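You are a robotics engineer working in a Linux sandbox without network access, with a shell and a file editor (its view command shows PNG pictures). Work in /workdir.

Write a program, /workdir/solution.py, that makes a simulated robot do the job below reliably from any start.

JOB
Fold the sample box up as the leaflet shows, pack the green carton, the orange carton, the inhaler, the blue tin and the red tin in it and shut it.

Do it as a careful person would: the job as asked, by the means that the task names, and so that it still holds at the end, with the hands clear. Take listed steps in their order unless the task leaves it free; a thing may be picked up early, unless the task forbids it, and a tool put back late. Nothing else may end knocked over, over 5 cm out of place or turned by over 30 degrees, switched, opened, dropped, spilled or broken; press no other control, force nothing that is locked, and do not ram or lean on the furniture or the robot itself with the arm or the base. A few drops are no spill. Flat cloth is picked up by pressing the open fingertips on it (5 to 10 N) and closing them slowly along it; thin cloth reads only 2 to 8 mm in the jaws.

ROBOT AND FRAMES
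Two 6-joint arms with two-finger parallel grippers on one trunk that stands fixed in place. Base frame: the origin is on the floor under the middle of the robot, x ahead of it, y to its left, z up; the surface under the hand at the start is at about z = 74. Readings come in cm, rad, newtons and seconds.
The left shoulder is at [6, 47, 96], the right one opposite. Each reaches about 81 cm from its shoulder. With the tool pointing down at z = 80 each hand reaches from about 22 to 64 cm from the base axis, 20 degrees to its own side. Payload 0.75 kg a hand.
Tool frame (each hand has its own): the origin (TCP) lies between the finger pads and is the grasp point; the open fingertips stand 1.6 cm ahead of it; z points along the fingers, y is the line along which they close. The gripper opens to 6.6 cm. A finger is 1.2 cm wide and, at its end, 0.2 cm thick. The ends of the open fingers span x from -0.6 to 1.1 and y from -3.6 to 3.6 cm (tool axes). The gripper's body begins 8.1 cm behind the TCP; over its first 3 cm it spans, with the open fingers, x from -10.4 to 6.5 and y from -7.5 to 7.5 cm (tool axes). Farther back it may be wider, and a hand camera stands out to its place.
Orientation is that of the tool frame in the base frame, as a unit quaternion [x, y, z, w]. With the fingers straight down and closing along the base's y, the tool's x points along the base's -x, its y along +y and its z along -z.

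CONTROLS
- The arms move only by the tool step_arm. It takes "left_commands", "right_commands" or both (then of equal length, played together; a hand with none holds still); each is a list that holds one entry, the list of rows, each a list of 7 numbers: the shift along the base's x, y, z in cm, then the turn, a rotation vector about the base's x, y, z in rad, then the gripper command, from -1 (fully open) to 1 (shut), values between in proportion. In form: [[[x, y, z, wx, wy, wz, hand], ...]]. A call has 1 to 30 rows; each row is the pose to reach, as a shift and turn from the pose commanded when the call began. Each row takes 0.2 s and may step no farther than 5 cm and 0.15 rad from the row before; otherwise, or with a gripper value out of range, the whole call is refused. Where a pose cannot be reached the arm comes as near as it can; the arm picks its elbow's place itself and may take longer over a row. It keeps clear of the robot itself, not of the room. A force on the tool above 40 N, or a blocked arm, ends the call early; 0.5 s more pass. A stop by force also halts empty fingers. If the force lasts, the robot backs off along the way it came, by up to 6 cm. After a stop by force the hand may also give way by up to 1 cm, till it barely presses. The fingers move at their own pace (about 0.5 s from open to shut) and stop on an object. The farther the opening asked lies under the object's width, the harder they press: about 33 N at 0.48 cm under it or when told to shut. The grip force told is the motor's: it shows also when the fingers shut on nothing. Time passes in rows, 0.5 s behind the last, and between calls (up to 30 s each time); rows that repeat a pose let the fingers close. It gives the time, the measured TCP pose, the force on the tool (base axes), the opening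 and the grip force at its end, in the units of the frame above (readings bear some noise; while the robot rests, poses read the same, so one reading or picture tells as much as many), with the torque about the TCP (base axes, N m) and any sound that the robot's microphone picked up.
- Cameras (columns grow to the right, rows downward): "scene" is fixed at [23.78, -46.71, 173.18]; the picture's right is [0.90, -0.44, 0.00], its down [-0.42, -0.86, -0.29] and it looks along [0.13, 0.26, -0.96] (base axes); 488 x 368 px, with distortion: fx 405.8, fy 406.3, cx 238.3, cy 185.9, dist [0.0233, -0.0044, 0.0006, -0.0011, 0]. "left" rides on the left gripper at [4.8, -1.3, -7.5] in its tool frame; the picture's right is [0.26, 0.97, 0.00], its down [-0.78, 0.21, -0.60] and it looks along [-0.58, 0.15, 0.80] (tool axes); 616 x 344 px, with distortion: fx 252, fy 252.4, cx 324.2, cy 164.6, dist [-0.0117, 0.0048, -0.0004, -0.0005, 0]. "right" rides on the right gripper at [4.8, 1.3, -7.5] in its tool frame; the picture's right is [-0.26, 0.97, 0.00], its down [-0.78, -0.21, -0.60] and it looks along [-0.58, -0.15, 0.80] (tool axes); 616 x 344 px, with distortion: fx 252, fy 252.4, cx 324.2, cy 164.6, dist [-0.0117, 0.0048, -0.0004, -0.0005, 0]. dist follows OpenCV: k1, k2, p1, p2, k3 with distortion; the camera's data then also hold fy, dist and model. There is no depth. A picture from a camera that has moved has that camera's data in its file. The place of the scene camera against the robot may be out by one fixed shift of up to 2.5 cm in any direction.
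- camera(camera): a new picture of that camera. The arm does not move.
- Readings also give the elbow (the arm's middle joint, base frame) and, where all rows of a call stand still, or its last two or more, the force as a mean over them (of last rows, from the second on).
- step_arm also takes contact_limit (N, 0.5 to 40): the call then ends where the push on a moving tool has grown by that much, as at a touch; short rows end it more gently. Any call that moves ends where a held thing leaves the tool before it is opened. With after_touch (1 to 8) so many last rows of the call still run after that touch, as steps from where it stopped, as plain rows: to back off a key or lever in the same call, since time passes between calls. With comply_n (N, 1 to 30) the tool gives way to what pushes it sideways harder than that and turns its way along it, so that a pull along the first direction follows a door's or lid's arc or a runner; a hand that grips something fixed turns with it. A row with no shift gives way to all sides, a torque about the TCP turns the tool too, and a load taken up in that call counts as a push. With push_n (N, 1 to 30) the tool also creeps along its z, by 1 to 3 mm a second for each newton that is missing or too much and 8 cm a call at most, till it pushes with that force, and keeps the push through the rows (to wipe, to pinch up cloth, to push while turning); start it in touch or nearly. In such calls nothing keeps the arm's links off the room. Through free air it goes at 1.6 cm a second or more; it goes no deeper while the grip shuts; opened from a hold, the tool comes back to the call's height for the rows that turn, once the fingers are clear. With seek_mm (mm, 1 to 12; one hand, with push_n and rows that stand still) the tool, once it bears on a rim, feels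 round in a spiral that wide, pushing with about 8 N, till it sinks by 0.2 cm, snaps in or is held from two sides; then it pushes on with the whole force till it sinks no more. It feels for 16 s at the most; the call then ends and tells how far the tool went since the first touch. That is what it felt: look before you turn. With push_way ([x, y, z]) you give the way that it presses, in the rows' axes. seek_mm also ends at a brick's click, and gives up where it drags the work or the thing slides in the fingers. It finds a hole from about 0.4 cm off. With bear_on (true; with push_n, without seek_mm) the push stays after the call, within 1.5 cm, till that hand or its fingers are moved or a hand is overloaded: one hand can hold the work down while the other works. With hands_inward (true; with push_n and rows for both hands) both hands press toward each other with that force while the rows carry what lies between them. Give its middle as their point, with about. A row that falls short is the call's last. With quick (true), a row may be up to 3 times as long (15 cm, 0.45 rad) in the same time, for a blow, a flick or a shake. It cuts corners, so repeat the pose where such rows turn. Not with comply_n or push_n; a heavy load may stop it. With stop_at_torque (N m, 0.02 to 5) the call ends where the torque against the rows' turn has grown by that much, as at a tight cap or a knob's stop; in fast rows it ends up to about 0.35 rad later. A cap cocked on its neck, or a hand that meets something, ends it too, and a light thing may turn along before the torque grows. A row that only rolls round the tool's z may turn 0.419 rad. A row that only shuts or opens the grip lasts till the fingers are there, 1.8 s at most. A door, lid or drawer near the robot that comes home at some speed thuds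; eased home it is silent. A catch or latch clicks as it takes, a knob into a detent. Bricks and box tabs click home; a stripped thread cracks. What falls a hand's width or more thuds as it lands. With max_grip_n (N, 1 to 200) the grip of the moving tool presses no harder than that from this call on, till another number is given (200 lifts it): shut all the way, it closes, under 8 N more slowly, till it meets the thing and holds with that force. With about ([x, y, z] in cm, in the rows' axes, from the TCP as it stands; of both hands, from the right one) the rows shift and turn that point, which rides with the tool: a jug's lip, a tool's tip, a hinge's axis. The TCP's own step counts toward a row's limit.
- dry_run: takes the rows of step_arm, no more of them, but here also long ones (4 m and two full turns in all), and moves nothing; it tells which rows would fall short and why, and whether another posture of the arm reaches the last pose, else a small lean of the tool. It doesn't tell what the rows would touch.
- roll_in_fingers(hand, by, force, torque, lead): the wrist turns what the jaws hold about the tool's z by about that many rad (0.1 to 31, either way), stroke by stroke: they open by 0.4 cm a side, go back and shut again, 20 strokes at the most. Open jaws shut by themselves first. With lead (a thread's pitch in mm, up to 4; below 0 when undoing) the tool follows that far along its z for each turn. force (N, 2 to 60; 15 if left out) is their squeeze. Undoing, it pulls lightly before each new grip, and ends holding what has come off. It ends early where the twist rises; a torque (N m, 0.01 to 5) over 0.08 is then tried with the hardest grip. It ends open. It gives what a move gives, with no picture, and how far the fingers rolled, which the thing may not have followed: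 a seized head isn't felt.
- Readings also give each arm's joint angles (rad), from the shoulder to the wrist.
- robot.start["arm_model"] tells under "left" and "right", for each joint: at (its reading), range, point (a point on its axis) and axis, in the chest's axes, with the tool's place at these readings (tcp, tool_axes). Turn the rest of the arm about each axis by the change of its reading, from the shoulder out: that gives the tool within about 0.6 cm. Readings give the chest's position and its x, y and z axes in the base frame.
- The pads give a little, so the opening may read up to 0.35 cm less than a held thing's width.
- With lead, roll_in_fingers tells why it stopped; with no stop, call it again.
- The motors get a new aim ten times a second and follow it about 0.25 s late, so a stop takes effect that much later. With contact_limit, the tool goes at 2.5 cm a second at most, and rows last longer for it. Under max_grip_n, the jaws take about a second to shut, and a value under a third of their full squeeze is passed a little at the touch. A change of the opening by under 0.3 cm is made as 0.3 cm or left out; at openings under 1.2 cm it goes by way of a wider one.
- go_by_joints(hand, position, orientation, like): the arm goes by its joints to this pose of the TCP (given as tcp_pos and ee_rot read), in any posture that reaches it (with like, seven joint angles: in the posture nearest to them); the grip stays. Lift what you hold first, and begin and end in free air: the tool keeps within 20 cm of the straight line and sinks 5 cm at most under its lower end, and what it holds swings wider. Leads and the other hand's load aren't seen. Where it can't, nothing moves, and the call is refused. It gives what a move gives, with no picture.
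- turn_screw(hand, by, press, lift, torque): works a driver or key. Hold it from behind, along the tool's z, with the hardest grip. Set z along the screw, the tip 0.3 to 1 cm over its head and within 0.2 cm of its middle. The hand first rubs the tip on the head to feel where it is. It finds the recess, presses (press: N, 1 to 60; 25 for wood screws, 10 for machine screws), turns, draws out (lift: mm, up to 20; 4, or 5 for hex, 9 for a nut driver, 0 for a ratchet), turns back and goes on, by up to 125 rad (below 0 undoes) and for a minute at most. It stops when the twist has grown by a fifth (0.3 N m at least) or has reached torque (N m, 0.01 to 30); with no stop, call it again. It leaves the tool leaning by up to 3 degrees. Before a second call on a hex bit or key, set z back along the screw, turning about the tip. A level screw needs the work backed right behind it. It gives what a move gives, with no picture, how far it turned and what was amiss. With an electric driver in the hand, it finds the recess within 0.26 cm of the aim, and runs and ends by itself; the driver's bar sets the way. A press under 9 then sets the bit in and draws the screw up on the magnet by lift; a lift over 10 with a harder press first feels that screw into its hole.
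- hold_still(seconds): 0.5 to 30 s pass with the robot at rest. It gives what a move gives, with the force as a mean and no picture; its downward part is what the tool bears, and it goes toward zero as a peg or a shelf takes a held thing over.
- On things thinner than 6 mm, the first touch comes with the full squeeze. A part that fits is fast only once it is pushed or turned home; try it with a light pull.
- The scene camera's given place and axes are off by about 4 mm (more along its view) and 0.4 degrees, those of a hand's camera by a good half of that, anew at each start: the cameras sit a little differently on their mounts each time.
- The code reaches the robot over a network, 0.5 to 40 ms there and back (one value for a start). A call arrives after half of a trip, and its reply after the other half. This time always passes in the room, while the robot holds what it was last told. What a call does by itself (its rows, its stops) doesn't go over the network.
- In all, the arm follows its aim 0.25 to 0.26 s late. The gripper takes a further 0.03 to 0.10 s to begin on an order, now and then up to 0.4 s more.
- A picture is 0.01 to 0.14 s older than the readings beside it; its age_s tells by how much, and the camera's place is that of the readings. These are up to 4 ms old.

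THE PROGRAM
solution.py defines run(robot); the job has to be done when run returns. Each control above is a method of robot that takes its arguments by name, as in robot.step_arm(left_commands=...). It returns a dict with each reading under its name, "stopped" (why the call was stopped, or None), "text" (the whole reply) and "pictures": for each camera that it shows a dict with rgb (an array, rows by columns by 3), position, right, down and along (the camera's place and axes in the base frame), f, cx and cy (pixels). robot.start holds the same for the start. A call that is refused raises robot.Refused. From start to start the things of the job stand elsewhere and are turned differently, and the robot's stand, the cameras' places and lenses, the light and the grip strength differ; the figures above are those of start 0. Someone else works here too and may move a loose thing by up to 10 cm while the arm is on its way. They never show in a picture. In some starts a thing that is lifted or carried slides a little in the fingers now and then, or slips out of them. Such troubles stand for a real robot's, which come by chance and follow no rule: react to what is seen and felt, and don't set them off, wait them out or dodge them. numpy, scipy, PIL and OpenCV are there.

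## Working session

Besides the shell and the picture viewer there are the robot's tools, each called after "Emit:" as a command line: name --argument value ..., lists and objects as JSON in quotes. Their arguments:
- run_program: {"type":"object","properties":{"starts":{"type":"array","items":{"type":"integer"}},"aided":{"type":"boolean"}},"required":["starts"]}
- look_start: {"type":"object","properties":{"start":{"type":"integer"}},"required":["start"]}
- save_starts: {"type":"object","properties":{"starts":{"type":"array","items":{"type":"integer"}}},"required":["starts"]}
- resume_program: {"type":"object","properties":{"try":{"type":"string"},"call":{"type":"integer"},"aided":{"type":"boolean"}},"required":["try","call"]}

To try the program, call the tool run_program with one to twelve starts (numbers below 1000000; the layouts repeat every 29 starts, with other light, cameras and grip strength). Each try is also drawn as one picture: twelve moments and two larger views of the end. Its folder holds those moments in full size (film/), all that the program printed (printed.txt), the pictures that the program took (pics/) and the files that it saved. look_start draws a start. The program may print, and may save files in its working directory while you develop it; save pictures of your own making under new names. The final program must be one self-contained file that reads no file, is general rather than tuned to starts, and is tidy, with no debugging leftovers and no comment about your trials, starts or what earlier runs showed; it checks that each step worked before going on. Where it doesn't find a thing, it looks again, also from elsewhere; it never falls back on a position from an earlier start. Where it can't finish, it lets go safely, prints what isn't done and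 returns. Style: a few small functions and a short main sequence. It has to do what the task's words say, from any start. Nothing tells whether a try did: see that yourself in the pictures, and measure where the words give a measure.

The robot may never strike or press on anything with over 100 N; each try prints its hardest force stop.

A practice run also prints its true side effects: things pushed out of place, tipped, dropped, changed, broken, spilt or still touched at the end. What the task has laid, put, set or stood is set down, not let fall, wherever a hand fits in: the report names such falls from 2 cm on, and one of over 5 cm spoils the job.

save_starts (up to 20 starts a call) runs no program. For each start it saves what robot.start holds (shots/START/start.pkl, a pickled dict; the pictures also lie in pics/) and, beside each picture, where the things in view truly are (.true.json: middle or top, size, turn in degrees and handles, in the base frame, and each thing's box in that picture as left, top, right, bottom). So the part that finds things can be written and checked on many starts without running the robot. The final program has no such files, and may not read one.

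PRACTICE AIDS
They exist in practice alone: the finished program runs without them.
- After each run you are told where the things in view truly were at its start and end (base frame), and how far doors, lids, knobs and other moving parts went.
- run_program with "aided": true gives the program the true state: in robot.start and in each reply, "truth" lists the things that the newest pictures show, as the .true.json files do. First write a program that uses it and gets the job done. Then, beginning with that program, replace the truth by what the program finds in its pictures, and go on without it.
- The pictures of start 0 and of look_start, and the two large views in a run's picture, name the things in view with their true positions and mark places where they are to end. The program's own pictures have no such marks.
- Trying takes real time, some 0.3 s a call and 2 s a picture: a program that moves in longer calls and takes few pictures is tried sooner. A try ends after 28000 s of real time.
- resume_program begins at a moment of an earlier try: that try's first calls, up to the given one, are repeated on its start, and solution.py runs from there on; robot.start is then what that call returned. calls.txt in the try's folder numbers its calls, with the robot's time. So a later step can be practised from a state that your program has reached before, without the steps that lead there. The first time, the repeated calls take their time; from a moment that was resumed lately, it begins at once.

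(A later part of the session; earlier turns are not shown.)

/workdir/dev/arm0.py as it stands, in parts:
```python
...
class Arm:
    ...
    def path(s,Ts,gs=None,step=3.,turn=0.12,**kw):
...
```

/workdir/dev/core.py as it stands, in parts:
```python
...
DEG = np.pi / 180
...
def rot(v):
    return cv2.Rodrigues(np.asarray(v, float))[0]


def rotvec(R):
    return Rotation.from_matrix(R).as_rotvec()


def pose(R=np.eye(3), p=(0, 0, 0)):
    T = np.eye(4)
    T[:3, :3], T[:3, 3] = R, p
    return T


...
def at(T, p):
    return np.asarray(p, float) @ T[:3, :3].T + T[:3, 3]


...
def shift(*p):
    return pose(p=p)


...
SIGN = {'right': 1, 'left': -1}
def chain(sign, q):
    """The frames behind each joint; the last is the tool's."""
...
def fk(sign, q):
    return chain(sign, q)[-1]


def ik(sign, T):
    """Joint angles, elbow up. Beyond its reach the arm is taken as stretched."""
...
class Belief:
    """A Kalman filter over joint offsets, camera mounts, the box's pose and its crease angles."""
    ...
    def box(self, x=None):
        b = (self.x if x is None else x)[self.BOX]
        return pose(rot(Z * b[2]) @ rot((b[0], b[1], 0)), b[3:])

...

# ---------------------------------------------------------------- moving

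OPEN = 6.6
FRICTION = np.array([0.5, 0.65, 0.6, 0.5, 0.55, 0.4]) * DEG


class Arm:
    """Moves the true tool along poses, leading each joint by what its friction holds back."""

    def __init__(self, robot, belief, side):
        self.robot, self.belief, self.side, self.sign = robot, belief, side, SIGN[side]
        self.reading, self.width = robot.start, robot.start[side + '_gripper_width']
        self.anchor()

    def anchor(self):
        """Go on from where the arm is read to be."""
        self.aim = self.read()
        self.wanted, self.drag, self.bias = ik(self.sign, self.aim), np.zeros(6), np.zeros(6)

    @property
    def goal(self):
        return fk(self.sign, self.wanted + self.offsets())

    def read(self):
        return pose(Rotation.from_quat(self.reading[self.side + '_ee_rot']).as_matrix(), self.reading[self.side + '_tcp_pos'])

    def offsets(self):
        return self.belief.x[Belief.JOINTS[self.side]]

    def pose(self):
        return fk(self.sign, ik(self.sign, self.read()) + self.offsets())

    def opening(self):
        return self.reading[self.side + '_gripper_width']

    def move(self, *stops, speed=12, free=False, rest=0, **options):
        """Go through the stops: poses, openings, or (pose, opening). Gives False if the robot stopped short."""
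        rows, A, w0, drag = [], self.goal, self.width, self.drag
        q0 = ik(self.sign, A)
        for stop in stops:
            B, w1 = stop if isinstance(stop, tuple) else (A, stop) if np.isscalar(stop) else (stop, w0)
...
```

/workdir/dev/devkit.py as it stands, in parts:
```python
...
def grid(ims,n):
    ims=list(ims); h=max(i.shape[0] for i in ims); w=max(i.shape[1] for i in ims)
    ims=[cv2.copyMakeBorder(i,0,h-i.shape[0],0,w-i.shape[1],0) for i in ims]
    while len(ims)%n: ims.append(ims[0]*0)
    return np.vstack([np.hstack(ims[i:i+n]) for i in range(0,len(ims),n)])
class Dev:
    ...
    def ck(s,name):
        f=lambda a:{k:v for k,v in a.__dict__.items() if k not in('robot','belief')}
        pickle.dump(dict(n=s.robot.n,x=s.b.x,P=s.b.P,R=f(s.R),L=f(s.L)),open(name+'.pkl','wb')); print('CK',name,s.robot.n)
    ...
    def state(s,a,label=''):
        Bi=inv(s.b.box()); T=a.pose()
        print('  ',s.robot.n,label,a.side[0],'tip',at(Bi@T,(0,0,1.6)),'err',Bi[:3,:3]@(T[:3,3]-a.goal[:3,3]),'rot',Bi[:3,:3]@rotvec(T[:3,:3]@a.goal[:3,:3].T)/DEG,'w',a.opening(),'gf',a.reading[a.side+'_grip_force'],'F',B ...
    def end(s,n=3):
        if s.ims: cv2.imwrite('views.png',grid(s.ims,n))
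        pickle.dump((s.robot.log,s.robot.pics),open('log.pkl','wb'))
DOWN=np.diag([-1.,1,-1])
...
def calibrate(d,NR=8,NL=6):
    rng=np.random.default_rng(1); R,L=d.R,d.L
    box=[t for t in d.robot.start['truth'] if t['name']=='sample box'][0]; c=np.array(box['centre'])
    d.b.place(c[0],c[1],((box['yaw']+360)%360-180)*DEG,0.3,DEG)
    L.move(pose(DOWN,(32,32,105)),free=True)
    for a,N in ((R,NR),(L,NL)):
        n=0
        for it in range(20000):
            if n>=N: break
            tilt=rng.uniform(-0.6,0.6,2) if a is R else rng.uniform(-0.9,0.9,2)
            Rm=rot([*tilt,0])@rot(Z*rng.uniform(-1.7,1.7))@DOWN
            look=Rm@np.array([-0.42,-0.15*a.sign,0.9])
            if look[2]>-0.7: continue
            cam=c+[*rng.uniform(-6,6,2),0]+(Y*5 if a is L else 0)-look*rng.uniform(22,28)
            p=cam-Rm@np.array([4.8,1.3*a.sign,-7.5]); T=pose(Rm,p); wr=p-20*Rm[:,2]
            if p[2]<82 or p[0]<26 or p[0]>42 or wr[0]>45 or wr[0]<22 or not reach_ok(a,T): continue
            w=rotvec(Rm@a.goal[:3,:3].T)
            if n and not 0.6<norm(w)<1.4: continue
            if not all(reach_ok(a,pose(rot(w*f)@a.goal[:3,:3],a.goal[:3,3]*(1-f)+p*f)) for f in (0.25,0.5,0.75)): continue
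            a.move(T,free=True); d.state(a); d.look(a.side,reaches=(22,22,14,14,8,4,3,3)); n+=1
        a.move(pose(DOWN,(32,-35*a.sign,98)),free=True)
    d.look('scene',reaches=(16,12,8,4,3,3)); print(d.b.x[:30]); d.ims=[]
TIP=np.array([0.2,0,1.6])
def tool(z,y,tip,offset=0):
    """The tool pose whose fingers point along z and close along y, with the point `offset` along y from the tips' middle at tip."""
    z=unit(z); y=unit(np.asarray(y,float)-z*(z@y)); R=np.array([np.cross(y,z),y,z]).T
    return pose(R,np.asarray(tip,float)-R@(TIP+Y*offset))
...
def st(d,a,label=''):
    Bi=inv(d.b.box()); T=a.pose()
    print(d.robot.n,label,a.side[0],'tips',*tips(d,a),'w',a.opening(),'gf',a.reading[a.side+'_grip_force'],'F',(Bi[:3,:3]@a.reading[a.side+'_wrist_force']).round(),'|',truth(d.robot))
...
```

```bash
cd /workdir/dev; cat > t9.py <<'E'
from devkit import *
from scipy.optimize import least_squares
import sys
def grav(sign,q):
    F=chain(sign,q); O=[shift(6,-47*sign,96)]+F
    pts=[(0.8,(F[0][:3,3]+F[1][:3,3])/2,1),(0.8,(F[1][:3,3]+F[2][:3,3])/2,2),(0.85,at(F[5],(0,0,-11)),5)]
    t=np.zeros(6)
    for j,ax in enumerate((Z*sign,Y,Y,Z*sign,Y,Z*sign)):
        a=O[j][:3,:3]@ax
        for m,p,l in pts:
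            if l>=j: t[j]+=a@np.cross(p-O[j][:3,3],-Z*9.81*m)/100
    return t
if __name__=='__main__':
  ims=[]
  for run in ('018_start5','018_start34'):
    D=pickle.load(open(f'../runs/{run}/D.pkl','rb'))
    for sg in (1,-1):
        S=[r for r in D if r[0]==sg]
        G=np.array([grav(sg,r[1][-1]) for r in S]); E=np.array([r[1][-1]-r[3] for r in S])/DEG
        row=[]
        for j in range(6):
            def pred(p):
                out=[]
                for r,g in zip(S,G):
                    q=r[2][j]/DEG; f=p[0]+p[1]*abs(g[j]); 
                    for c in r[1][1:,j]/DEG: q=np.clip(q,c+p[2]+p[3]*g[j]-f,c+p[2]+p[3]*g[j]+f)
                    out.append(q)
                return np.array(out)
            y=np.array([r[3][j] for r in S])/DEG
            s=least_squares(lambda p:np.r_[pred(p)-y,p[1]*0.1,p[3]*0.1,p[2]*0.3],[0.5,0,0,0],loss='soft_l1',f_scale=0.1)
            res=pred(s.x)-y; big=np.array([r[5] for r in S]); rest=np.array([r[4] for r in S])
            print(run,sg,j,s.x,'g',np.percentile(G[:,j],[5,95]),'rms big %.2f small %.2f'%(res[big].std(),res[~big].std()))
            im=np.full((240,300,3),255,np.uint8); cv2.line(im,(0,120),(300,120),(0,0,0)); cv2.line(im,(150,0),(150,240),(0,0,0))
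            for k in(-1,1): cv2.line(im,(0,120+80*k),(300,120+80*k),(200,200,200))
            for r,e in zip(S,E):
                dq=(r[1][-1,j]-r[1][-2,j])*10/DEG
                cv2.circle(im,(int(150+25*np.arcsinh(dq)),int(120-80*e[j])),3,(0,0,255) if r[4] else (255,0,0),-1 if r[5] else 1)
            ims.append(im)
  cv2.imwrite('../m.png',grid(ims,6))
E
python t9.py
```

```text
018_start5 1 0 [ 0.09  0.   -0.15  0.  ] g [0. 0.] rms big 0.32 small 0.37
018_start5 1 1 [-0.85  0.25 -1.59  0.21] g [4.27 8.08] rms big 0.30 small 0.29
018_start5 1 2 [-1.47  0.64 -2.8   1.05] g [2.62 3.44] rms big 0.44 small 0.47
018_start5 1 3 [ 0.01 -2.98  1.04  1.21] g [-0.35  0.3 ] rms big 1.25 small 1.05
018_start5 1 4 [ 0.66 -0.48  0.43  0.21] g [-0.38  0.14] rms big 0.77 small 0.68
018_start5 1 5 [-0.44  0.    0.    0.  ] g [-0.  0.] rms big 1.48 small 1.35
018_start5 -1 0 [0.14 0.   0.29 0.  ] g [0. 0.] rms big 0.28 small 0.30
018_start5 -1 1 [-0.23  0.17 -2.4   0.39] g [4.84 8.61] rms big 0.26 small 0.30
018_start5 -1 2 [ 1.53 -0.38  1.69 -0.46] g [2.46 3.73] rms big 0.58 small 0.68
018_start5 -1 3 [ 0.34 -0.41 -1.19  2.28] g [-0.3   0.36] rms big 0.98 small 0.91
018_start5 -1 4 [-0.21  3.03  0.76  0.29] g [-0.33  0.4 ] rms big 0.45 small 0.80
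018_start5 -1 5 [0.82 0.   0.79 0.  ] g [-0.  0.] rms big 0.94 small 0.78
018_start34 1 0 [ 0.16  0.   -0.38  0.  ] g [0. 0.] rms big 0.29 small 0.29
018_start34 1 1 [-1.29  0.32 -0.54  0.03] g [3.63 8.15] rms big 0.24 small 0.30
018_start34 1 2 [-0.34  0.4  -0.87  0.44] g [2.31 3.32] rms big 0.61 small 0.47
018_start34 1 3 [ 0.54 -1.65  0.84  1.52] g [-0.3   0.31] rms big 0.69 small 0.82
018_start34 1 4 [0.49 1.49 0.57 0.59] g [-0.4   0.18] rms big 0.93 small 0.77
018_start34 1 5 [ 0.36  0.   -0.65  0.  ] g [-0.  0.] rms big 0.99 small 1.09
018_start34 -1 0 [ 0.24  0.   -0.13  0.  ] g [0. 0.] rms big 0.37 small 0.30
018_start34 -1 1 [ 0.22  0.09 -0.84  0.16] g [4.14 9.15] rms big 0.24 small 0.17
018_start34 -1 2 [-0.59  0.34 -0.02  0.15] g [2.76 3.56] rms big 0.47 small 0.49
018_start34 -1 3 [ 0.68  1.38  0.37 -0.  ] g [-0.42  0.4 ] rms big 0.83 small 0.84
018_start34 -1 4 [ 0.05  2.22 -0.   -0.17] g [-0.25  0.26] rms big 0.54 small 0.43
018_start34 -1 5 [ 0.31  0.   -0.2   0.  ] g [-0.  0.] rms big 1.12 small 1.05
```

View /workdir/m.png

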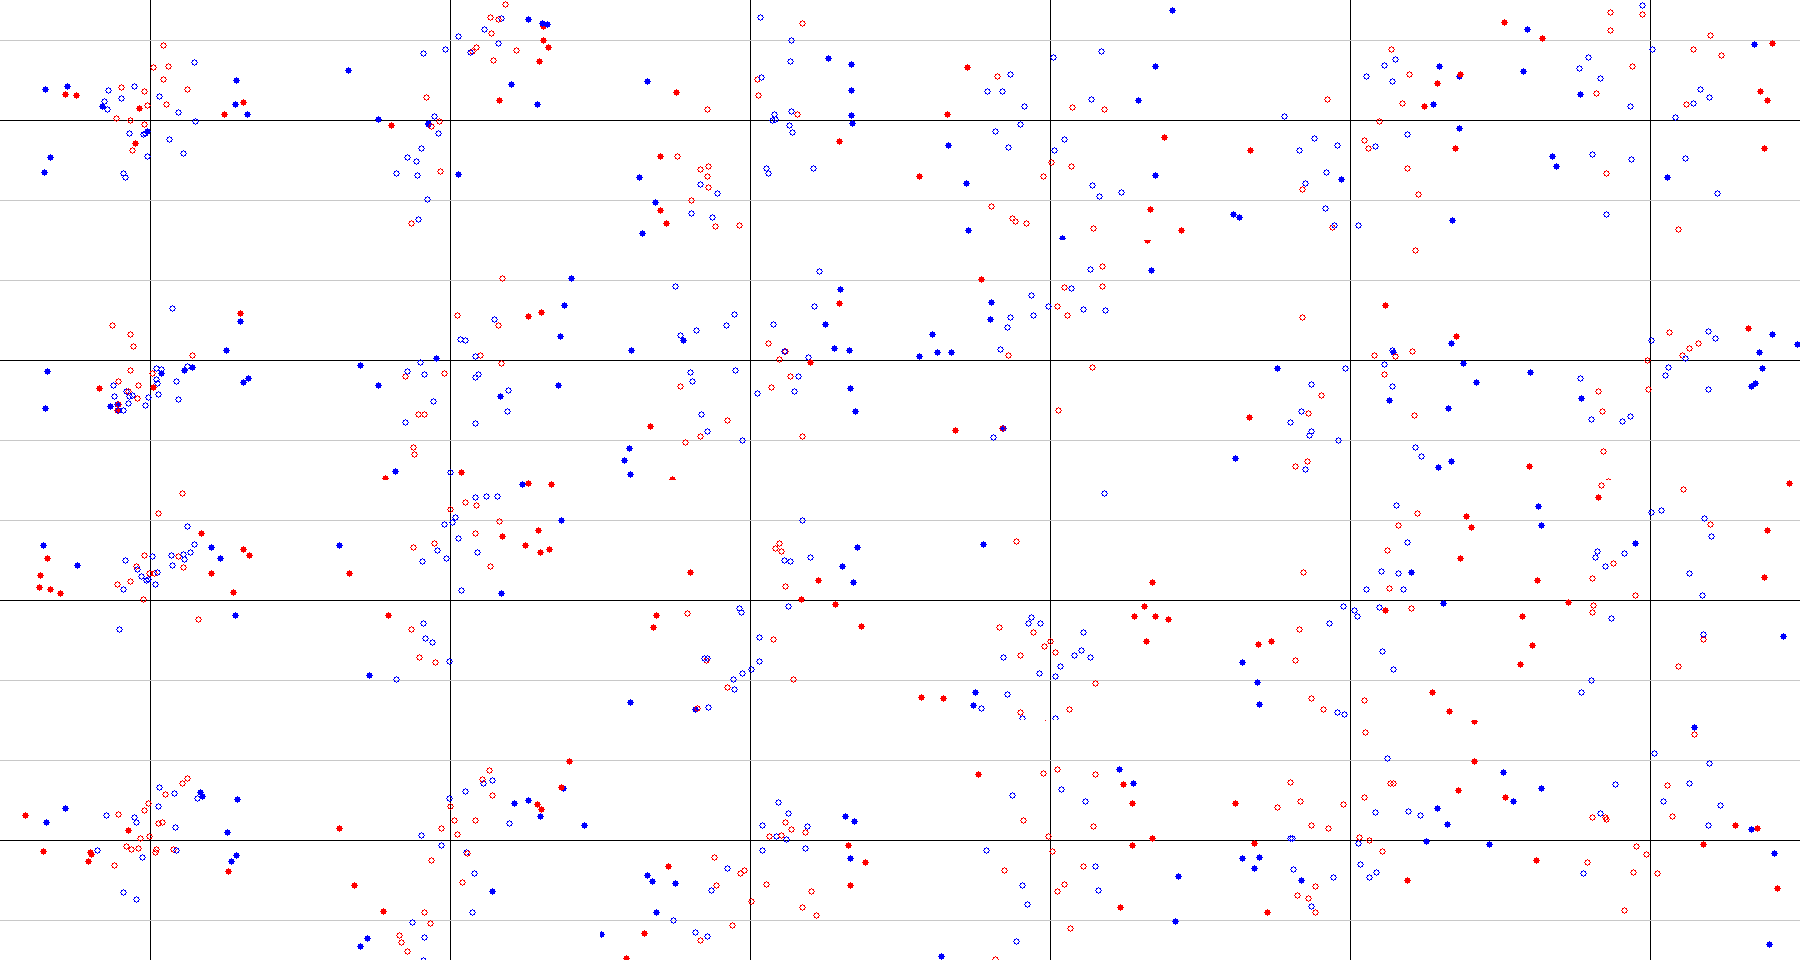

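```bash
cd /workdir/dev; cat > t10.py <<'E'
from devkit import *
D=pickle.load(open(f'../runs/018_start5/D.pkl','rb'))
for r in D[:30]:
    C,M,C0,M0=fk(1,r[1][-1]),fk(1,r[3]),fk(1,r[1][0]),fk(1,r[2])
    print(int(r[5]),r[4],'dq',((r[1][-1]-r[1][0])/DEG).round(1),'e',(r[3]-r[1][-1])/DEG,'ep',M[:3,3]-C[:3,3],'er',(rotvec(M[:3,:3]@C[:3,:3].T)/DEG).round(1))
E
python t10.py
```

```text
1 0 dq [ -1.3  -3.9  40.   -2.8 -42.6 -63.7] e [-0.17 -0.45 -0.36  1.48  1.22 -1.13] ep [-0.25  0.07  0.45] er [0.3 1.1 0. ]
0 3 dq [-1.5  6.9 -8.8  3.2  7.2 -2.8] e [-0.4  -0.87  0.45  1.35  0.93 -1.35] ep [-0.31 -0.26  0.49] er [0.3 1.2 0.2]
0 3 dq [-0.2  1.  -3.6 -2.1  4.9 -2.2] e [-0.35 -0.85  0.61  1.23  0.6  -1.12] ep [-0.32 -0.26  0.41] er [0.4 1.1 0.1]
1 0 dq [ 19.3   2.9 -11.4 -24.4  28.9  48.1] e [-0.2  -1.25  1.03  0.8  -0.54 -0.94] ep [-0.19 -0.22  0.37] er [0.7 1.  0.5]
0 3 dq [-0.2  2.5 -2.7 -0.1  4.1 -4.2] e [ 0.05 -1.08  0.71  0.71 -0.21 -0.33] ep [-0.31 -0.08  0.42] er [0.7 0.6 0.1]
0 3 dq [-0.8  1.3 -2.4  0.1  1.5 -0.7] e [ 0.   -0.9   0.58  0.54  0.02 -0.67] ep [-0.23 -0.13  0.4 ] er [0.3 0.7 0.3]
1 0 dq [-26.3 -16.5  31.4  28.1 -30.7 -59.5] e [-0.39  0.68 -0.77  0.69  1.56 -0.6 ] ep [-0.1  -0.12 -0.05] er [-0.5  1.5 -0.2]
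0 3 dq [ 0.8 -0.4  0.3 -1.8 -0.8  5.6] e [-0.66  0.64 -0.51  1.27  1.34 -1.06] ep [-0.17 -0.19 -0.14] er [-0.1  1.9 -0.4]
0 0 dq [-2.5 -1.8  2.6  3.6  0.1 -5.7] e [-0.37  0.69 -0.73  0.96  1.31 -0.78] ep [-0.12  0.01 -0.07] er [-0.1  1.5 -0.1]
1 0 dq [ 18.5  13.6 -26.5 -14.3  29.1   0.1] e [-0.49 -0.2  -0.48  1.39  1.26 -0.32] ep [-0.21 -0.07  0.41] er [ 0.1  1.4 -1. ]
0 3 dq [ 0.1 -2.3  4.1 -1.  -3.9  2.7] e [-0.66  1.29 -1.21  1.3   1.76 -0.89] ep [-0.08 -0.15 -0.3 ] er [-1.   2.2 -0.8]
0 0 dq [-1.3 -1.7  0.5  2.6 -0.6 -3.6] e [-0.27  1.24 -1.29  0.82  1.72 -0.52] ep [-0.11  0.01 -0.21] er [-1.1  1.6 -0.4]
1 0 dq [-10.1 -12.2  33.7 -35.7 -56.2  30.2] e [-0.42  0.05 -0.7   4.62  1.19 -5.21] ep [-0.27 -0.19 -0.11] er [-0.9  2.1  0.2]
0 0 dq [ 2.9  0.7  0.6 -6.7  4.7  9.4] e [-0.72 -0.84 -0.53  4.1   0.18 -4.6 ] ep [-0.04 -0.06  0.41] er [0.3 1.5 0.1]
0 3 dq [ 2.1 -1.1  0.4  1.5  0.8  2.9] e [-0.39 -0.28 -0.31  3.33  0.36 -4.33] ep [-0.25 -0.15 -0.  ] er [-0.7  1.7  0.7]
1 3 dq [-10.1  -2.   -7.3  46.5  16.2 -56.8] e [-0.31 -0.24 -0.34  1.12  2.13 -1.02] ep [-0.41 -0.26  0.3 ] er [-0.5  1.7 -0.1]
0 3 dq [ 0.6  2.8 -2.6 -1.7  2.8  1.4] e [-0.93 -0.75 -0.13  1.82  1.64 -1.83] ep [-0.21 -0.32  0.53] er [ 0.5  1.7 -0.4]
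0 0 dq [-0.6 -4.2  2.7 -2.5  0.2 -0.2] e [-0.42  0.67 -0.99  1.72  1.7  -1.44] ep [-0.21  0.07 -0.03] er [-0.1  2.  -0.2]
1 3 dq [-6.4  4.4 -3.  45.5 -0.7 52.9] e [-0.15  0.07  0.27  0.21  0.39  0.36] ep [-0.21 -0.16 -0.11] er [-0.2  0.9 -0.4]
0 0 dq [-2.6 -0.5  1.3  0.7  1.1 -5. ] e [-0.13  0.17 -0.01  0.24  0.34  0.44] ep [-0.07 -0.04 -0.05] er [-0.1  0.7 -0.5]
0 3 dq [-1.8 -0.5  3.3  4.1 -3.4 -2.6] e [-0.02  0.02 -0.06 -0.13  0.87  0.67] ep [-0.25 -0.06  0.06] er [-0.2  1.  -0.1]
1 3 dq [ 26.9   9.3 -14.4 -81.7 -15.7  64.1] e [-0.21 -1.16  1.13  0.7  -0.46 -0.95] ep [-0.23 -0.36  0.34] er [0.2 0.3 0.4]
0 0 dq [ 0.4  1.8 -2.1  0.2  2.9  0.1] e [-0.29 -1.13  1.22  0.39 -0.76 -0.88] ep [-0.14 -0.35  0.31] er [0.3 0.2 0.6]
0 3 dq [-0.1  2.4 -1.8  1.   2.5 -0.3] e [-0.18 -1.28  1.33  0.58 -0.88 -1.32] ep [-0.26 -0.26  0.37] er [0.3 0.3 1. ]
1 0 dq [-20.  -28.4  34.9  25.3  -2.1  24.9] e [ 0.65 -0.61  0.04 -0.67  0.75  0.72] ep [-0.18  0.04  0.31] er [-0.4 -0.3  0.3]
0 0 dq [-1.1  0.3  1.   3.8 -1.2 -2.6] e [ 0.72 -1.04  0.   -0.86  1.11  1.18] ep [-0.19  0.02  0.52] er [-0.4 -0.4  0. ]
0 0 dq [ 1.8 -1.4  1.2 -6.  -0.9  7.1] e [ 0.42 -0.83 -0.07 -0.35  1.32  0.92] ep [-0.18 -0.1   0.42] er [-0.4 -0.1 -0.5]
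1 0 dq [ -2.7  18.1 -36.7  29.9  35.5 -39.6] e [ 0.15 -1.19  0.72 -0.25  0.1   0.58] ep [-0.28 -0.19  0.49] er [-0.1 -0.4 -0.3]
0 0 dq [ 3.  -0.3  2.4 -1.1 -3.8  1.8] e [ 0.02 -0.88  0.06 -0.17  0.38  0.48] ep [-0.03 -0.07  0.57] er [ 0.1 -0.4 -0.3]
0 0 dq [-0.3  3.9 -5.  -1.5  1.8 -0.8] e [ 0.19 -1.27  1.17  0.06 -0.68  0.49] ep [-0.31 -0.09  0.37] er [ 0.4 -0.6 -0.4]
```

```bash
cd /workdir/dev; cat > t11.py <<'E'
from t9 import *
ims=[]
for run in ('018_start5','018_start34'):
    D=pickle.load(open(f'../runs/{run}/D.pkl','rb'))
    for sg in (1,-1):
        S=[r for r in D if r[0]==sg]
        G=np.array([grav(sg,r[1][-1]) for r in S]); C=[fk(sg,r[1][-1]) for r in S]; y=np.array([r[3] for r in S])/DEG
        def off(p): return np.array([ik(sg,shift(*p[:3])@T@pose(rot(p[3:6]*DEG)))-r[1][-1] for T,r in zip(C,S)])/DEG
        P=np.array([r[1] for r in S])/DEG; Q0=np.array([r[2] for r in S])/DEG
        def pred(p):
            o=off(p); a,b,c=p[6:].reshape(3,6); f=a+b*abs(G); q=Q0
            for k in range(1,11): q=np.clip(q,P[:,k]+o+c*G-f,P[:,k]+o+c*G+f)
            return q
        s=least_squares(lambda p:np.r_[(pred(p)-y).ravel(),p[12:]*0.2],np.r_[np.zeros(6),np.full(6,0.5),np.zeros(12)],loss='soft_l1',f_scale=0.1)
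        res=pred(s.x)-y
        print(run,sg,'off',s.x[:6],'start rot',rotvec(fk(sg,S[0][1][0])[:3,:3].T@DOWN)/DEG,'\n',s.x[6:].reshape(3,6),'rms',res.std(0))
        E=P[:,-1]+off(s.x)-y
        for j in range(6):
            im=np.full((240,300,3),255,np.uint8); cv2.line(im,(0,120),(300,120),(0,0,0)); cv2.line(im,(150,0),(150,240),(0,0,0))
            for k in(-1,1): cv2.line(im,(0,120+80*k),(300,120+80*k),(200,200,200))
            for r,e in zip(S,E):
                dq=(r[1][-1,j]-r[1][-2,j])*10/DEG
                cv2.circle(im,(int(150+25*np.arcsinh(dq)),int(120-80*e[j])),3,(0,0,255) if r[4] else (255,0,0),-1 if r[5] else 1)
            ims.append(im)
cv2.imwrite('../m.png',grid(ims,6))
E
python t11.py
```

```text
018_start5 1 off [ 0.03  0.12  0.92 -0.97 -0.65  0.04] start rot [-0.69 -0.46  0.23] 
 [[ 0.12 -0.    0.2   0.16  0.24  0.13]
 [-0.    0.12  0.07  0.01 -0.05  0.  ]
 [-0.    0.14  0.14  0.6   0.09  0.  ]] rms [0.1  0.11 0.17 0.17 0.21 0.23]
018_start5 -1 off [ 0.02  0.03  0.7   0.48 -0.99 -0.13] start rot [ 0. -0.  0.] 
 [[ 0.14  0.25  0.21  0.14  0.23  0.24]
 [ 0.    0.09  0.07  0.21  0.35 -0.  ]
 [ 0.    0.16  0.12  0.7   0.23  0.  ]] rms [0.09 0.11 0.23 0.18 0.21 0.22]
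018_start34 1 off [-0.   -0.03  0.93 -1.09 -0.64  0.13] start rot [-0.8  -0.46  0.34] 
 [[ 0.12  0.34  0.58  0.23  0.3   0.17]
 [ 0.    0.07 -0.04 -0.14 -0.2   0.  ]
 [-0.    0.15  0.14  0.54  0.6   0.  ]] rms [0.09 0.09 0.15 0.15 0.16 0.19]
018_start34 -1 off [ 0.12 -0.1   0.54  0.63 -0.83 -0.04] start rot [ 0. -0.  0.] 
 [[ 0.13  0.2   0.2   0.31  0.19  0.19]
 [ 0.    0.08  0.05 -0.34  0.12  0.  ]
 [-0.    0.14  0.18  0.61  0.32  0.  ]] rms [0.08 0.13 0.29 0.21 0.22 0.25]
```

View /workdir/m.png

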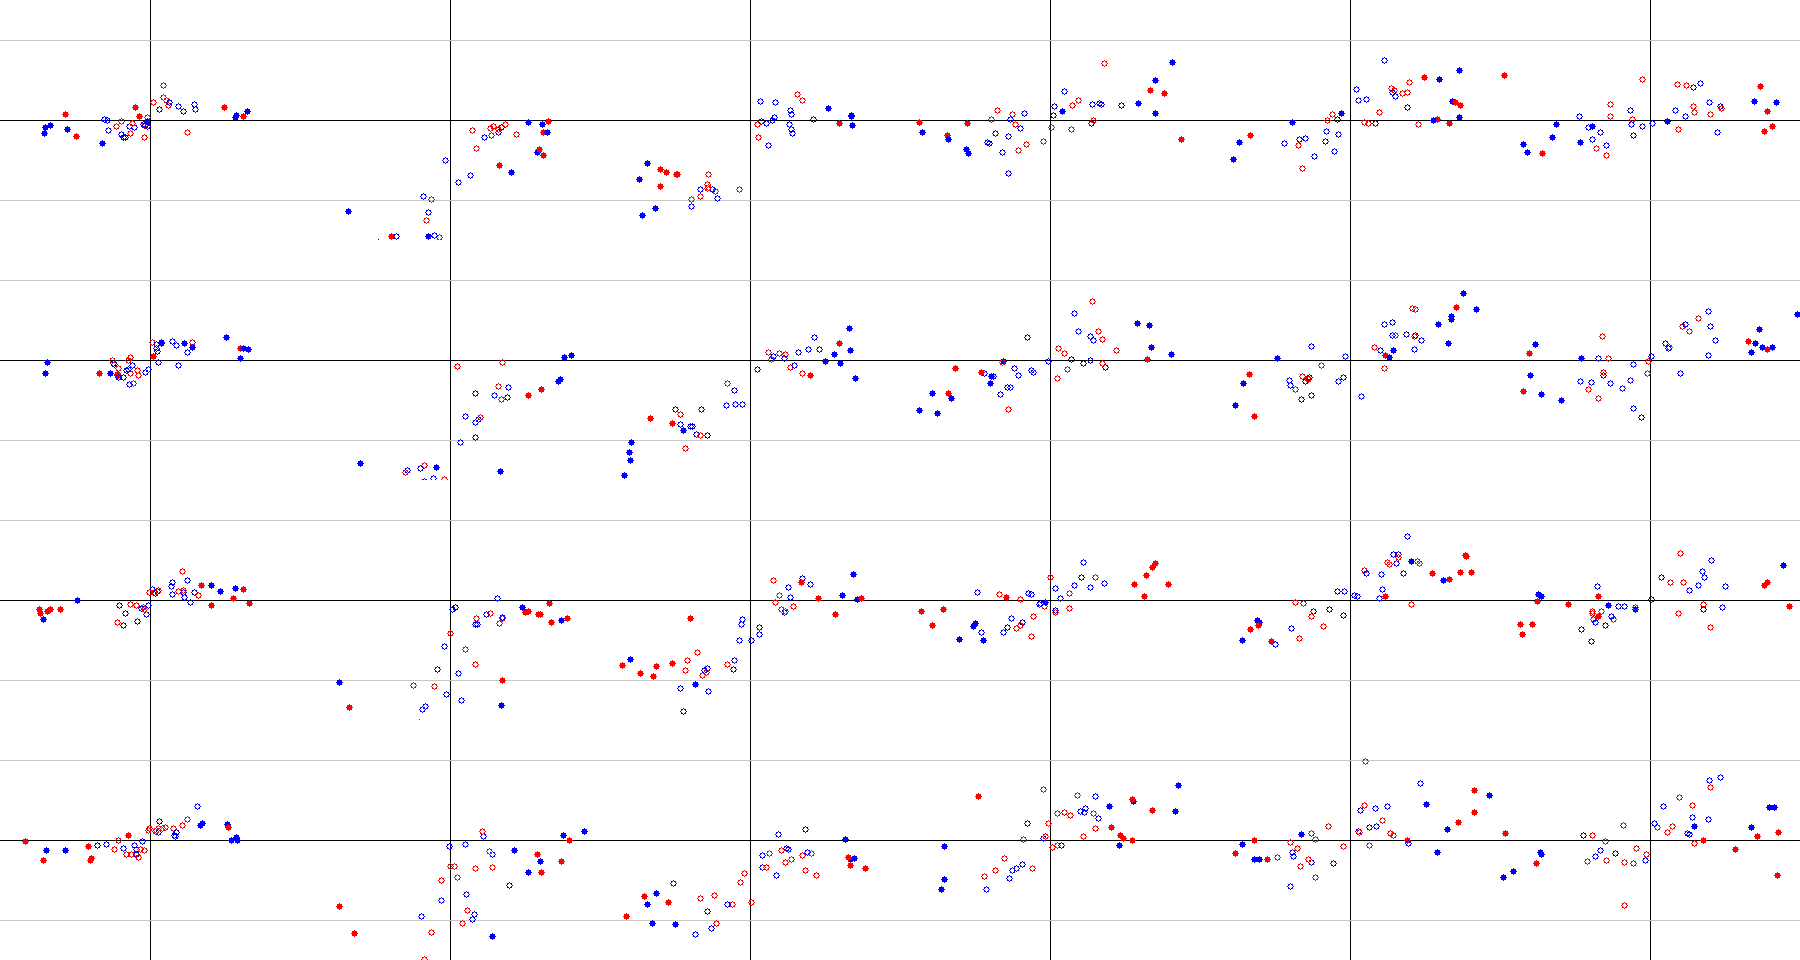

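```bash
cd /workdir/dev; python - <<'E'
s=open('core.py').read()
i=s.index('# ---------------------------------------------------------------- moving')
s=s[:i]+'''# ---------------------------------------------------------------- moving

OPEN, TIP = 6.6, np.array([0.2, 0, 1.6])
SOFT = np.array([0.145, 0.145, 0.145, 0.6, 0.45, 0.6]) * DEG    # a joint's give, for each N m of load
STICK = np.array([0.13, 0.22, 0.25, 0.2, 0.24, 0.19]) * DEG     # what friction holds back without load
RUB = np.array([0.05, 0.09, 0.055, 0.1, 0.1, 0.1]) * DEG        # and for each N m


def loads(sign, q, push):
    """The joints' torques from the arm's weight and from a push of the fingertips."""
    F = [shift(6, -47 * sign, 96)] + chain(sign, q)
    p = np.array([T[:3, 3] for T in F])
    forces = ((1, (p[1] + p[2]) / 2, -7.8 * Z), (2, (p[2] + p[3]) / 2, -7.8 * Z), (5, at(F[6], -11 * Z), -8.3 * Z),
              (5, at(F[6], TIP), -np.asarray(push, float)))
    return np.array([sum(F[j][:3, :3] @ axis @ np.cross(point - p[j], force) for last, point, force in forces if j <= last)
                     for j, axis in enumerate((Z * sign, Y, Y, Z * sign, Y, Z * sign))]) / 100


class Arm:
    """Moves the true tool along poses, leading each joint by what its give and its friction hold back."""

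    def __init__(self, robot, belief, side):
        self.robot, self.belief, self.side, self.sign = robot, belief, side, SIGN[side]
        self.reading, self.width = robot.start, robot.start[side + '_gripper_width']
        self.wanted, self.drag, self.push = self.joints(), np.zeros(6), np.zeros(3)
        self.aim = self.command(self.wanted, self.drag, self.push)

    def joints(self):
        return np.delete(self.reading[self.side + '_joint angles'], 2)

    def offsets(self):
        return self.belief.x[Belief.JOINTS[self.side]]

    def pose(self):
        return fk(self.sign, self.joints() + self.offsets())

    @property
    def goal(self):
        return fk(self.sign, self.wanted + self.offsets())

    def opening(self):
        return self.reading[self.side + '_gripper_width']

    def command(self, q, drag, push):
        load = loads(self.sign, q, push)
        return fk(self.sign, q - SOFT * load + drag * (STICK + RUB * np.abs(load)))

    def move(self, *stops, speed=12, push=(0, 0, 0), free=False, rest=0, **options):
        """Go through the stops: poses, openings, or (pose, opening). Gives False if the robot stopped short."""
        rows, A, w0, drag, pushed = [], self.goal, self.width, self.drag, self.push
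        q0 = self.joints() if free else self.wanted
        for stop in stops:
            B, w1 = stop if isinstance(stop, tuple) else (A, stop) if np.isscalar(stop) else (stop, w0)
            d, r = B[:3, 3] - A[:3, 3], rotvec(B[:3, :3] @ A[:3, :3].T)
            count = int(np.ceil(max(norm(d) / (0.2 * speed), norm(r) / min(0.1, 0.02 * speed), norm(push - pushed) / 8, 1)))
            for f in np.arange(1, count + 1) / count:
                q = ik(self.sign, pose(rot(r * f) @ A[:3, :3], A[:3, 3] + d * f)) - self.offsets()
                drag, q0 = np.clip(drag + (q - q0) / (0.1 * DEG), -1, 1), q
                rows.append((self.command(q, drag, pushed + (push - pushed) * f), w0 + (w1 - w0) * f, q, drag))
            A, w0, pushed = B, w1, np.array(push, float)
        rows += rows[-1:] * rest
        self.push = pushed
        for i in range(0, len(rows), 30):
            part = rows[i:i + 30]
            commands = [[*(T[:3, 3] - self.aim[:3, 3]), *rotvec(T[:3, :3] @ self.aim[:3, :3].T),
                         float(np.clip(1 - 2 * w / OPEN, -1, 1))] for T, w, _, _ in part]
            self.reading = self.robot.step_arm(**{self.side + '_commands': [commands]}, **options)
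            self.aim, self.width, self.wanted, self.drag = part[-1]
            if self.reading['stopped']:
                self.wanted, self.push = self.joints(), np.zeros(3)
                self.aim = fk(self.sign, self.wanted)
                return False
        if free:
            read, meant = fk(self.sign, self.joints()), fk(self.sign, self.wanted)
            self.aim = pose(self.aim[:3, :3] @ rot(0.5 * rotvec(meant[:3, :3].T @ read[:3, :3])),
                            self.aim[:3, 3] + 0.5 * np.clip(read[:3, 3] - meant[:3, 3], -0.6, 0.6))
        return True

    def settle(self, tolerance=0.12):
        """In free air: correct till the tool is where it is meant to be."""
        for _ in range(4):
            if norm(self.pose()[:3, 3] - self.goal[:3, 3]) < tolerance:
                break
            self.move(self.goal, free=True)
'''
open('core.py','w').write(s)
s=open('devkit.py').read()
s=s.replace("TIP=np.array([0.2,0,1.6])\n","")
s=s.replace("a.move(T,free=True); d.state(a); d.look","a.move(T,free=True); err(d,a); d.look")
s+='''
def err(d,a,label=''):
    T=a.pose(); print(d.robot.n,label,a.side[0],'err',T[:3,3]-a.goal[:3,3],(rotvec(T[:3,:3]@a.goal[:3,:3].T)/DEG).round(1),'dq',(a.joints()-a.wanted)/DEG)
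'''
open('devkit.py','w').write(s)
E
cd ..; cat > solution.py <<'E'
import sys; sys.path.insert(0,'/workdir/dev')
from devkit import *
def run(robot):
    d=Dev(robot); calibrate(d); d.ck('cal'); R,L=d.R,d.L; B=d.b.box(); rng=np.random.default_rng(0)
    for k in range(5):
        T=B@pose(rot([*rng.uniform(-0.3,0.3,2),rng.uniform(-1,1)])@DOWN,(*rng.uniform(-5,5,2),8))
        R.move(T,free=True); err(d,R,'big')
        R.move(shift(0,0,-4)@T,free=True); err(d,R,'down')
        R.move(shift(*rng.uniform(-1,1,3))@R.goal,speed=4); err(d,R,'small')
    T=B@tool(-Z,X,(0,0,0.3))
    R.move((shift(0,0,2)@T,0),free=True); R.move(T,speed=4); err(d,R); st(d,R)
    for f in (5,10,15,20,25,10):
        R.move(T,push=-Z*f); err(d,R,str(f)); st(d,R)
    d.end()
E
```

```text
(no output)
```

Emit:
run_program --starts '[5]' --aided true

```text
start 5: the program ran to its end; ended at 81 s after 55 calls; force stops 0; side effects: ws box is still touched; picture: runs/019_start5/film.png
truly, at the start (base frame, cm): sample box middle [37.1, -15.0, 74.1], turned -174.0 degrees; green carton middle [53.1, 24.6, 75.8], turned -61.0 degrees; sample box inside top [37.1, -15.2, 74.3], turned -174.0 degrees; orange carton middle [47.3, 21.4, 75.8], turned -61.0 degrees; inhaler middle [41.5, 17.7, 75.8], turned -61.0 degrees; blue tin middle [33.6, 18.1, 75.8], turned -61.0 degrees; red tin middle [37.1, 11.6, 75.8], turned -61.0 degrees; sample box front wall middle [36.0, -5.5, 74.1], turned to -0.0 degrees (shut 90.0, open 0.0); sample box wall top middle [35.7, -2.7, 74.1], turned to -0.0 degrees (shut 90.0, open 0.0); sample box inner wall middle [35.4, 0.0, 74.1], turned to 0.0 degrees (shut 90.0, open 0.0); sample box right front ear middle [24.5, -6.6, 74.1], turned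 to -0.0 degrees (shut 90.0, open 0.0); sample box right side middle [25.5, -16.3, 74.1], turned to 0.0 degrees (shut 90.0, open 0.0); sample box left front ear middle [47.5, -4.1, 74.1], turned to -0.0 degrees (shut 90.0, open 0.0); sample box left side middle [48.6, -13.8, 74.1], turned to 0.0 degrees (shut 90.0, open 0.0); sample box back wall middle [38.2, -24.6, 74.1], turned to -0.0 degrees (shut 90.0, open 0.0); sample box right back ear middle [26.6, -25.8, 74.1], turned to 0.0 degrees (shut 90.0, open 0.0)
truly, at the end (base frame, cm): sample box middle [37.1, -15.0, 74.1], turned -174.0 degrees; green carton middle [53.1, 24.6, 75.8], turned -61.0 degrees; sample box inside top [37.1, -15.2, 74.3], turned -174.0 degrees; orange carton middle [47.3, 21.4, 75.8], turned -61.0 degrees; inhaler middle [41.5, 17.7, 75.8], turned -61.0 degrees; blue tin middle [33.6, 18.1, 75.8], turned -61.0 degrees; red tin middle [37.1, 11.6, 75.8], turned -61.0 degrees; sample box back wall middle [38.2, -24.6, 74.1], turned to 0.0 degrees (shut 90.0, open 0.0); sample box front wall middle [36.0, -5.5, 74.1], turned to 0.0 degrees (shut 90.0, open 0.0); sample box right side middle [25.5, -16.3, 74.2], turned to 0.0 degrees (shut 90.0, open 0.0); sample box left side middle [48.6, -13.8, 74.2], turned to 0.0 degrees (shut 90.0, open 0.0); sample box wall top middle [35.7, -2.7, 74.2], turned to -0.0 degrees (shut 90.0, open 0.0); sample box right back ear middle [26.6, -25.8, 74.2], turned to 0.0 degrees (shut 90.0, open 0.0); sample box left back ear middle [49.7, -23.3, 74.2], turned to 0.0 degrees (shut 90.0, open 0.0); sample box right front ear middle [24.5, -6.6, 74.2], turned to 0.0 degrees (shut 90.0, open 0.0); sample box inner wall middle [35.4, 0.0, 74.2], turned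 to -0.0 degrees (shut 90.0, open 0.0)
truly, parts that move: sample box front wall turns from 90 (shut) to 0 (open) degrees: -0 at the start, -0 to -0 on the way, 0 at the end; sample box wall top turns from 90 (shut) to 0 (open) degrees: -0 at the start, -0 to -0 on the way, -0 at the end; sample box inner wall turns from 90 (shut) to 0 (open) degrees: 0 at the start, 0 to 0 on the way, -0 at the end; sample box right front ear turns from 90 (shut) to 0 (open) degrees: -0 at the start, -0 to -0 on the way, 0 at the end; sample box right side turns from 90 (shut) to 0 (open) degrees: 0 at the start, 0 to 0 on the way, 0 at the end; sample box left front ear turns from 90 (shut) to 0 (open) degrees: -0 at the start, -0 to -0 on the way, -0 at the end; sample box left side turns from 90 (shut) to 0 (open) degrees: 0 at the start, 0 to 0 on the way, 0 at the end; sample box back wall turns from 90 (shut) to 0 (open) degrees: -0 at the start, -0 to -0 on the way, 0 at the end
0.03  0.08  0.04 -0.05 -0.21]
37 down r err [-0.06 -0.01  0.13] [-0.1 -0.2  0.1] dq [ 0.15 -0.28  0.2  -0.23 -0.03  0.22]
38 small r err [ 0.02  0.02 -0.12] [-0.   0.2 -0.4] dq [-0.09  0.26 -0.19  0.2   0.06  0.16]
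39 big r err [ 0.02  0.21 -0.03] [ 0.3  0.1 -0. ] dq [ 0.07  0.21 -0.21  0.48 -0.07 -0.23]
40 down r err [-0.02 -0.12 -0.03] [ 0.1 -0.   0.2] dq [-0.16 -0.08  0.28  0.25 -0.19 -0.58]
41 small r err [0.21 0.04 0.03] [-0.  -0.2 -0.4] dq [-0.02  0.09 -0.28 -0.36 -0.12  0.69]
42 big r err [ 0.02 -0.05  0.01] [ 0.1  0.  -0.2] dq [-0.08 -0.06  0.08  0.08 -0.05  0.12]
43 down r err [-0.18 -0.    0.06] [-0.  -0.2  0.2] dq [ 0.21 -0.36  0.56 -0.2  -0.35  0.06]
44 small r err [-0.07  0.06  0.03] [-0.1  0.   0.1] dq [ 0.12  0.   -0.07 -0.05  0.15  0.04]
45 big r err [ 0.12 -0.02 -0.02] [-0.1 -0.1 -0.1] dq [-0.08  0.11 -0.15 -0.14  0.02  0.13]
46 down r err [-0.05 -0.02 -0.18] [-0.1  0.3 -0. ] dq [-0.02  0.28 -0.1   0.13  0.06 -0.09]
47 small r err [-0.04 -0.06 -0.12] [-0.1  0.  -0.2] dq [-0.    0.09  0.12 -0.03 -0.07  0.23]
49  r err [ 0.03 -0.09  0.05] [-0.3  0.  -0.2] dq [-0.02 -0.02 -0.09 -0.26  0.33  0.37]
49  r tips [ 0.02 -0.1   0.35] [ 0.02 -0.1   0.35] w 0.0 gf 21.1 F [ 1. -1.  5.] | box [37.1, -15.0, 74.1] 6 tilt 0 | 
50 5 r err [ 0.03 -0.09  0.03] [-0.2 -0.  -0.2] dq [-0.02 -0.02 -0.04 -0.26  0.21  0.37]
50  r tips [ 0.02 -0.1   0.33] [ 0.02 -0.1   0.33] w 0.0 gf 22.0 F [ 1.  1. 12.] | box [37.1, -15.0, 74.1] 6 tilt 0 | 
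51 10 r err [ 0.06 -0.09  0.03] [-0.3 -0.1 -0.1] dq [-0.02 -0.02 -0.04 -0.37  0.15  0.37]
51  r tips [ 0.06 -0.11  0.33] [ 0.06 -0.11  0.33] w 0.0 gf 21.2 F [-3. -2. 11.] | box [37.1, -15.0, 74.1] 6 tilt 0 | 
52 15 r err [ 0.01 -0.15 -0.02] [-0.3 -0.  -0.1] dq [-0.02 -0.02  0.08 -0.37  0.15  0.37]
52  r tips [-0.01 -0.16  0.28] [-0.01 -0.16  0.28] w 0.0 gf 21.2 F [ 2.  1. 15.] | box [37.1, -15.0, 74.1] 6 tilt 0 | 
53 20 r err [ 0.06 -0.14 -0.02] [-0.3 -0.2 -0.3] dq [-0.02 -0.02  0.08 -0.49  0.04  0.6 ]
53  r tips [ 0.04 -0.16  0.28] [ 0.04 -0.16  0.28] w 0.0 gf 20.9 F [ 1.  1. 17.] | box [37.1, -15.0, 74.1] 6 tilt 0 | 
54 25 r err [ 0.06 -0.14 -0.02] [-0.3 -0.2 -0.3] dq [-0.02 -0.02  0.08 -0.49  0.04  0.6 ]
54  r tips [ 0.04 -0.16  0.28] [ 0.04 -0.16  0.28] w 0.0 gf 21.0 F [-3. -2. 21.] | box [37.1, -15.0, 74.1] 6 tilt 0 | 
55 10 r err [ 0.04 -0.07  0.03] [-0.2 -0.1 -0.2] dq [-0.02 -0.02 -0.04 -0.26  0.15  0.37]
55  r tips [ 0.04 -0.08  0.33] [ 0.04 -0.08  0.33] w 0.0 gf 21.4 F [-4. -4. 11.] | box [37.1, -15.0, 74.1] 6 tilt 0 |
```

```bash
cd /workdir; grep -v ^look $(ls -d runs/* | tail -1)/printed.txt | head -36 | cut -c1-110; grep ^look $(ls -d runs/* | tail -1)/printed.txt | tail -2
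```

```text
2  r err [ 0.06 -0.04 -0.16] [-0.2  0.2  0.1] dq [-0.01  0.41 -0.24 -0.24  0.11  0.05]
4  r err [ 0.06 -0.07 -0.26] [-0.1  0.1 -0.2] dq [-0.15  0.41  0.08  0.12 -0.33 -0.2 ]
6  r err [-0.14 -0.   -0.08] [-0.3 -0.1  0.2] dq [ 0.23 -0.05  0.35 -0.22 -0.09  0.1 ]
8  r err [-0.04  0.01  0.08] [-0.   0.  -0.2] dq [ 0.06 -0.08 -0.06 -0.01  0.18  0.24]
10  r err [ 0.09  0.02 -0.11] [ 0.  -0.3  0.2] dq [ 0.02  0.15 -0.1  -0.11 -0.21 -0.2 ]
12  r err [-0.   -0.07 -0.06] [0.1 0.2 0.1] dq [-0.23  0.17 -0.01  0.23  0.22 -0.4 ]
14  r err [-0.08  0.13 -0.11] [0.  0.  0.2] dq [ 0.15  0.2  -0.13  0.03 -0.06 -0.03]
16  r err [0.15 0.01 0.02] [ 0.3 -0.1 -0.1] dq [-0.17  0.06 -0.1   0.26 -0.12 -0.24]
19  l err [ 0.06 -0.09 -0.15] [0.1 0.1 0.1] dq [-0.01  0.38 -0.38  0.03  0.11  0.05]
21  l err [-0.08  0.08 -0.19] [0.4 0.1 0.3] dq [ 0.04 -0.02  0.38 -0.09 -0.22  0.27]
23  l err [-0.17 -0.17  0.15] [-0.4  0.  -0.1] dq [ 0.16 -0.15  0.11  0.37 -0.31 -0.18]
25  l err [-0.01 -0.02 -0.13] [ 0.1 -0.4 -0.3] dq [ 0.17 -0.16  0.56 -0.42 -0.54 -0.09]
27  l err [ 0.23  0.09 -0.06] [ 0.2 -0.1  0.1] dq [-0.16  0.26 -0.4  -0.26  0.26 -0.  ]
29  l err [0.01 0.   0.03] [-0.1  0.  -0.2] dq [-0.05 -0.08  0.11  0.15 -0.1  -0.29]
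[ 0.01 -0.    0.   -0.02 -0.05  0.02 -0.    0.    0.    0.05  0.03 -0.31 -0.    0.01 -0.   -0.02 -0.01  0.01  
 -0.75 -0.27]
CK cal 32
33 big r err [-0.04 -0.03 -0.04] [0.1 0.1 0.1] dq [-0.08 -0.05  0.17  0.28 -0.19 -0.32]
34 down r err [-0.05 -0.13 -0.13] [ 0.   0.1 -0.2] dq [-0.08  0.01  0.33  0.05 -0.32  0.11]
35 small r err [-0.02  0.06  0.02] [-0.4 -0.   0.1] dq [ 0.17  0.15 -0.34 -0.25  0.5   0.14]
36 big r err [ 0.03 -0.05 -0.01] [0.1 0.  0.1] dq [-0.08 -0.03  0.08  0.04 -0.05 -0.21]
37 down r err [-0.06 -0.01  0.13] [-0.1 -0.2  0.1] dq [ 0.15 -0.28  0.2  -0.23 -0.03  0.22]
38 small r err [ 0.02  0.02 -0.12] [-0.   0.2 -0.4] dq [-0.09  0.26 -0.19  0.2   0.06  0.16]
39 big r err [ 0.02  0.21 -0.03] [ 0.3  0.1 -0. ] dq [ 0.07  0.21 -0.21  0.48 -0.07 -0.23]
40 down r err [-0.02 -0.12 -0.03] [ 0.1 -0.   0.2] dq [-0.16 -0.08  0.28  0.25 -0.19 -0.58]
41 small r err [0.21 0.04 0.03] [-0.  -0.2 -0.4] dq [-0.02  0.09 -0.28 -0.36 -0.12  0.69]
42 big r err [ 0.02 -0.05  0.01] [ 0.1  0.  -0.2] dq [-0.08 -0.06  0.08  0.08 -0.05  0.12]
43 down r err [-0.18 -0.    0.06] [-0.  -0.2  0.2] dq [ 0.21 -0.36  0.56 -0.2  -0.35  0.06]
44 small r err [-0.07  0.06  0.03] [-0.1  0.   0.1] dq [ 0.12  0.   -0.07 -0.05  0.15  0.04]
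45 big r err [ 0.12 -0.02 -0.02] [-0.1 -0.1 -0.1] dq [-0.08  0.11 -0.15 -0.14  0.02  0.13]
46 down r err [-0.05 -0.02 -0.18] [-0.1  0.3 -0. ] dq [-0.02  0.28 -0.1   0.13  0.06 -0.09]
47 small r err [-0.04 -0.06 -0.12] [-0.1  0.  -0.2] dq [-0.    0.09  0.12 -0.03 -0.07  0.23]
49  r err [ 0.03 -0.09  0.05] [-0.3  0.  -0.2] dq [-0.02 -0.02 -0.09 -0.26  0.33  0.37]
49  r tips [ 0.02 -0.1   0.35] [ 0.02 -0.1   0.35] w 0.0 gf 21.1 F [ 1. -1.  5.] | box [37.1, -15.0, 74.1] 6 t
50 5 r err [ 0.03 -0.09  0.03] [-0.2 -0.  -0.2] dq [-0.02 -0.02 -0.04 -0.26  0.21  0.37]
50  r tips [ 0.02 -0.1   0.33] [ 0.02 -0.1   0.33] w 0.0 gf 22.0 F [ 1.  1. 12.] | box [37.1, -15.0, 74.1] 6 t
look 30 left  met 255/269 box [37.6 -14.9] 6.5 |  || TRUE box [37.1, -15.0, 74.1] 6 tilt 0 | 
look 32 scene  met 341/369 box [37.6 -14.9] 6.5 |  || TRUE box [37.1, -15.0, 74.1] 6 tilt 0 | 
```

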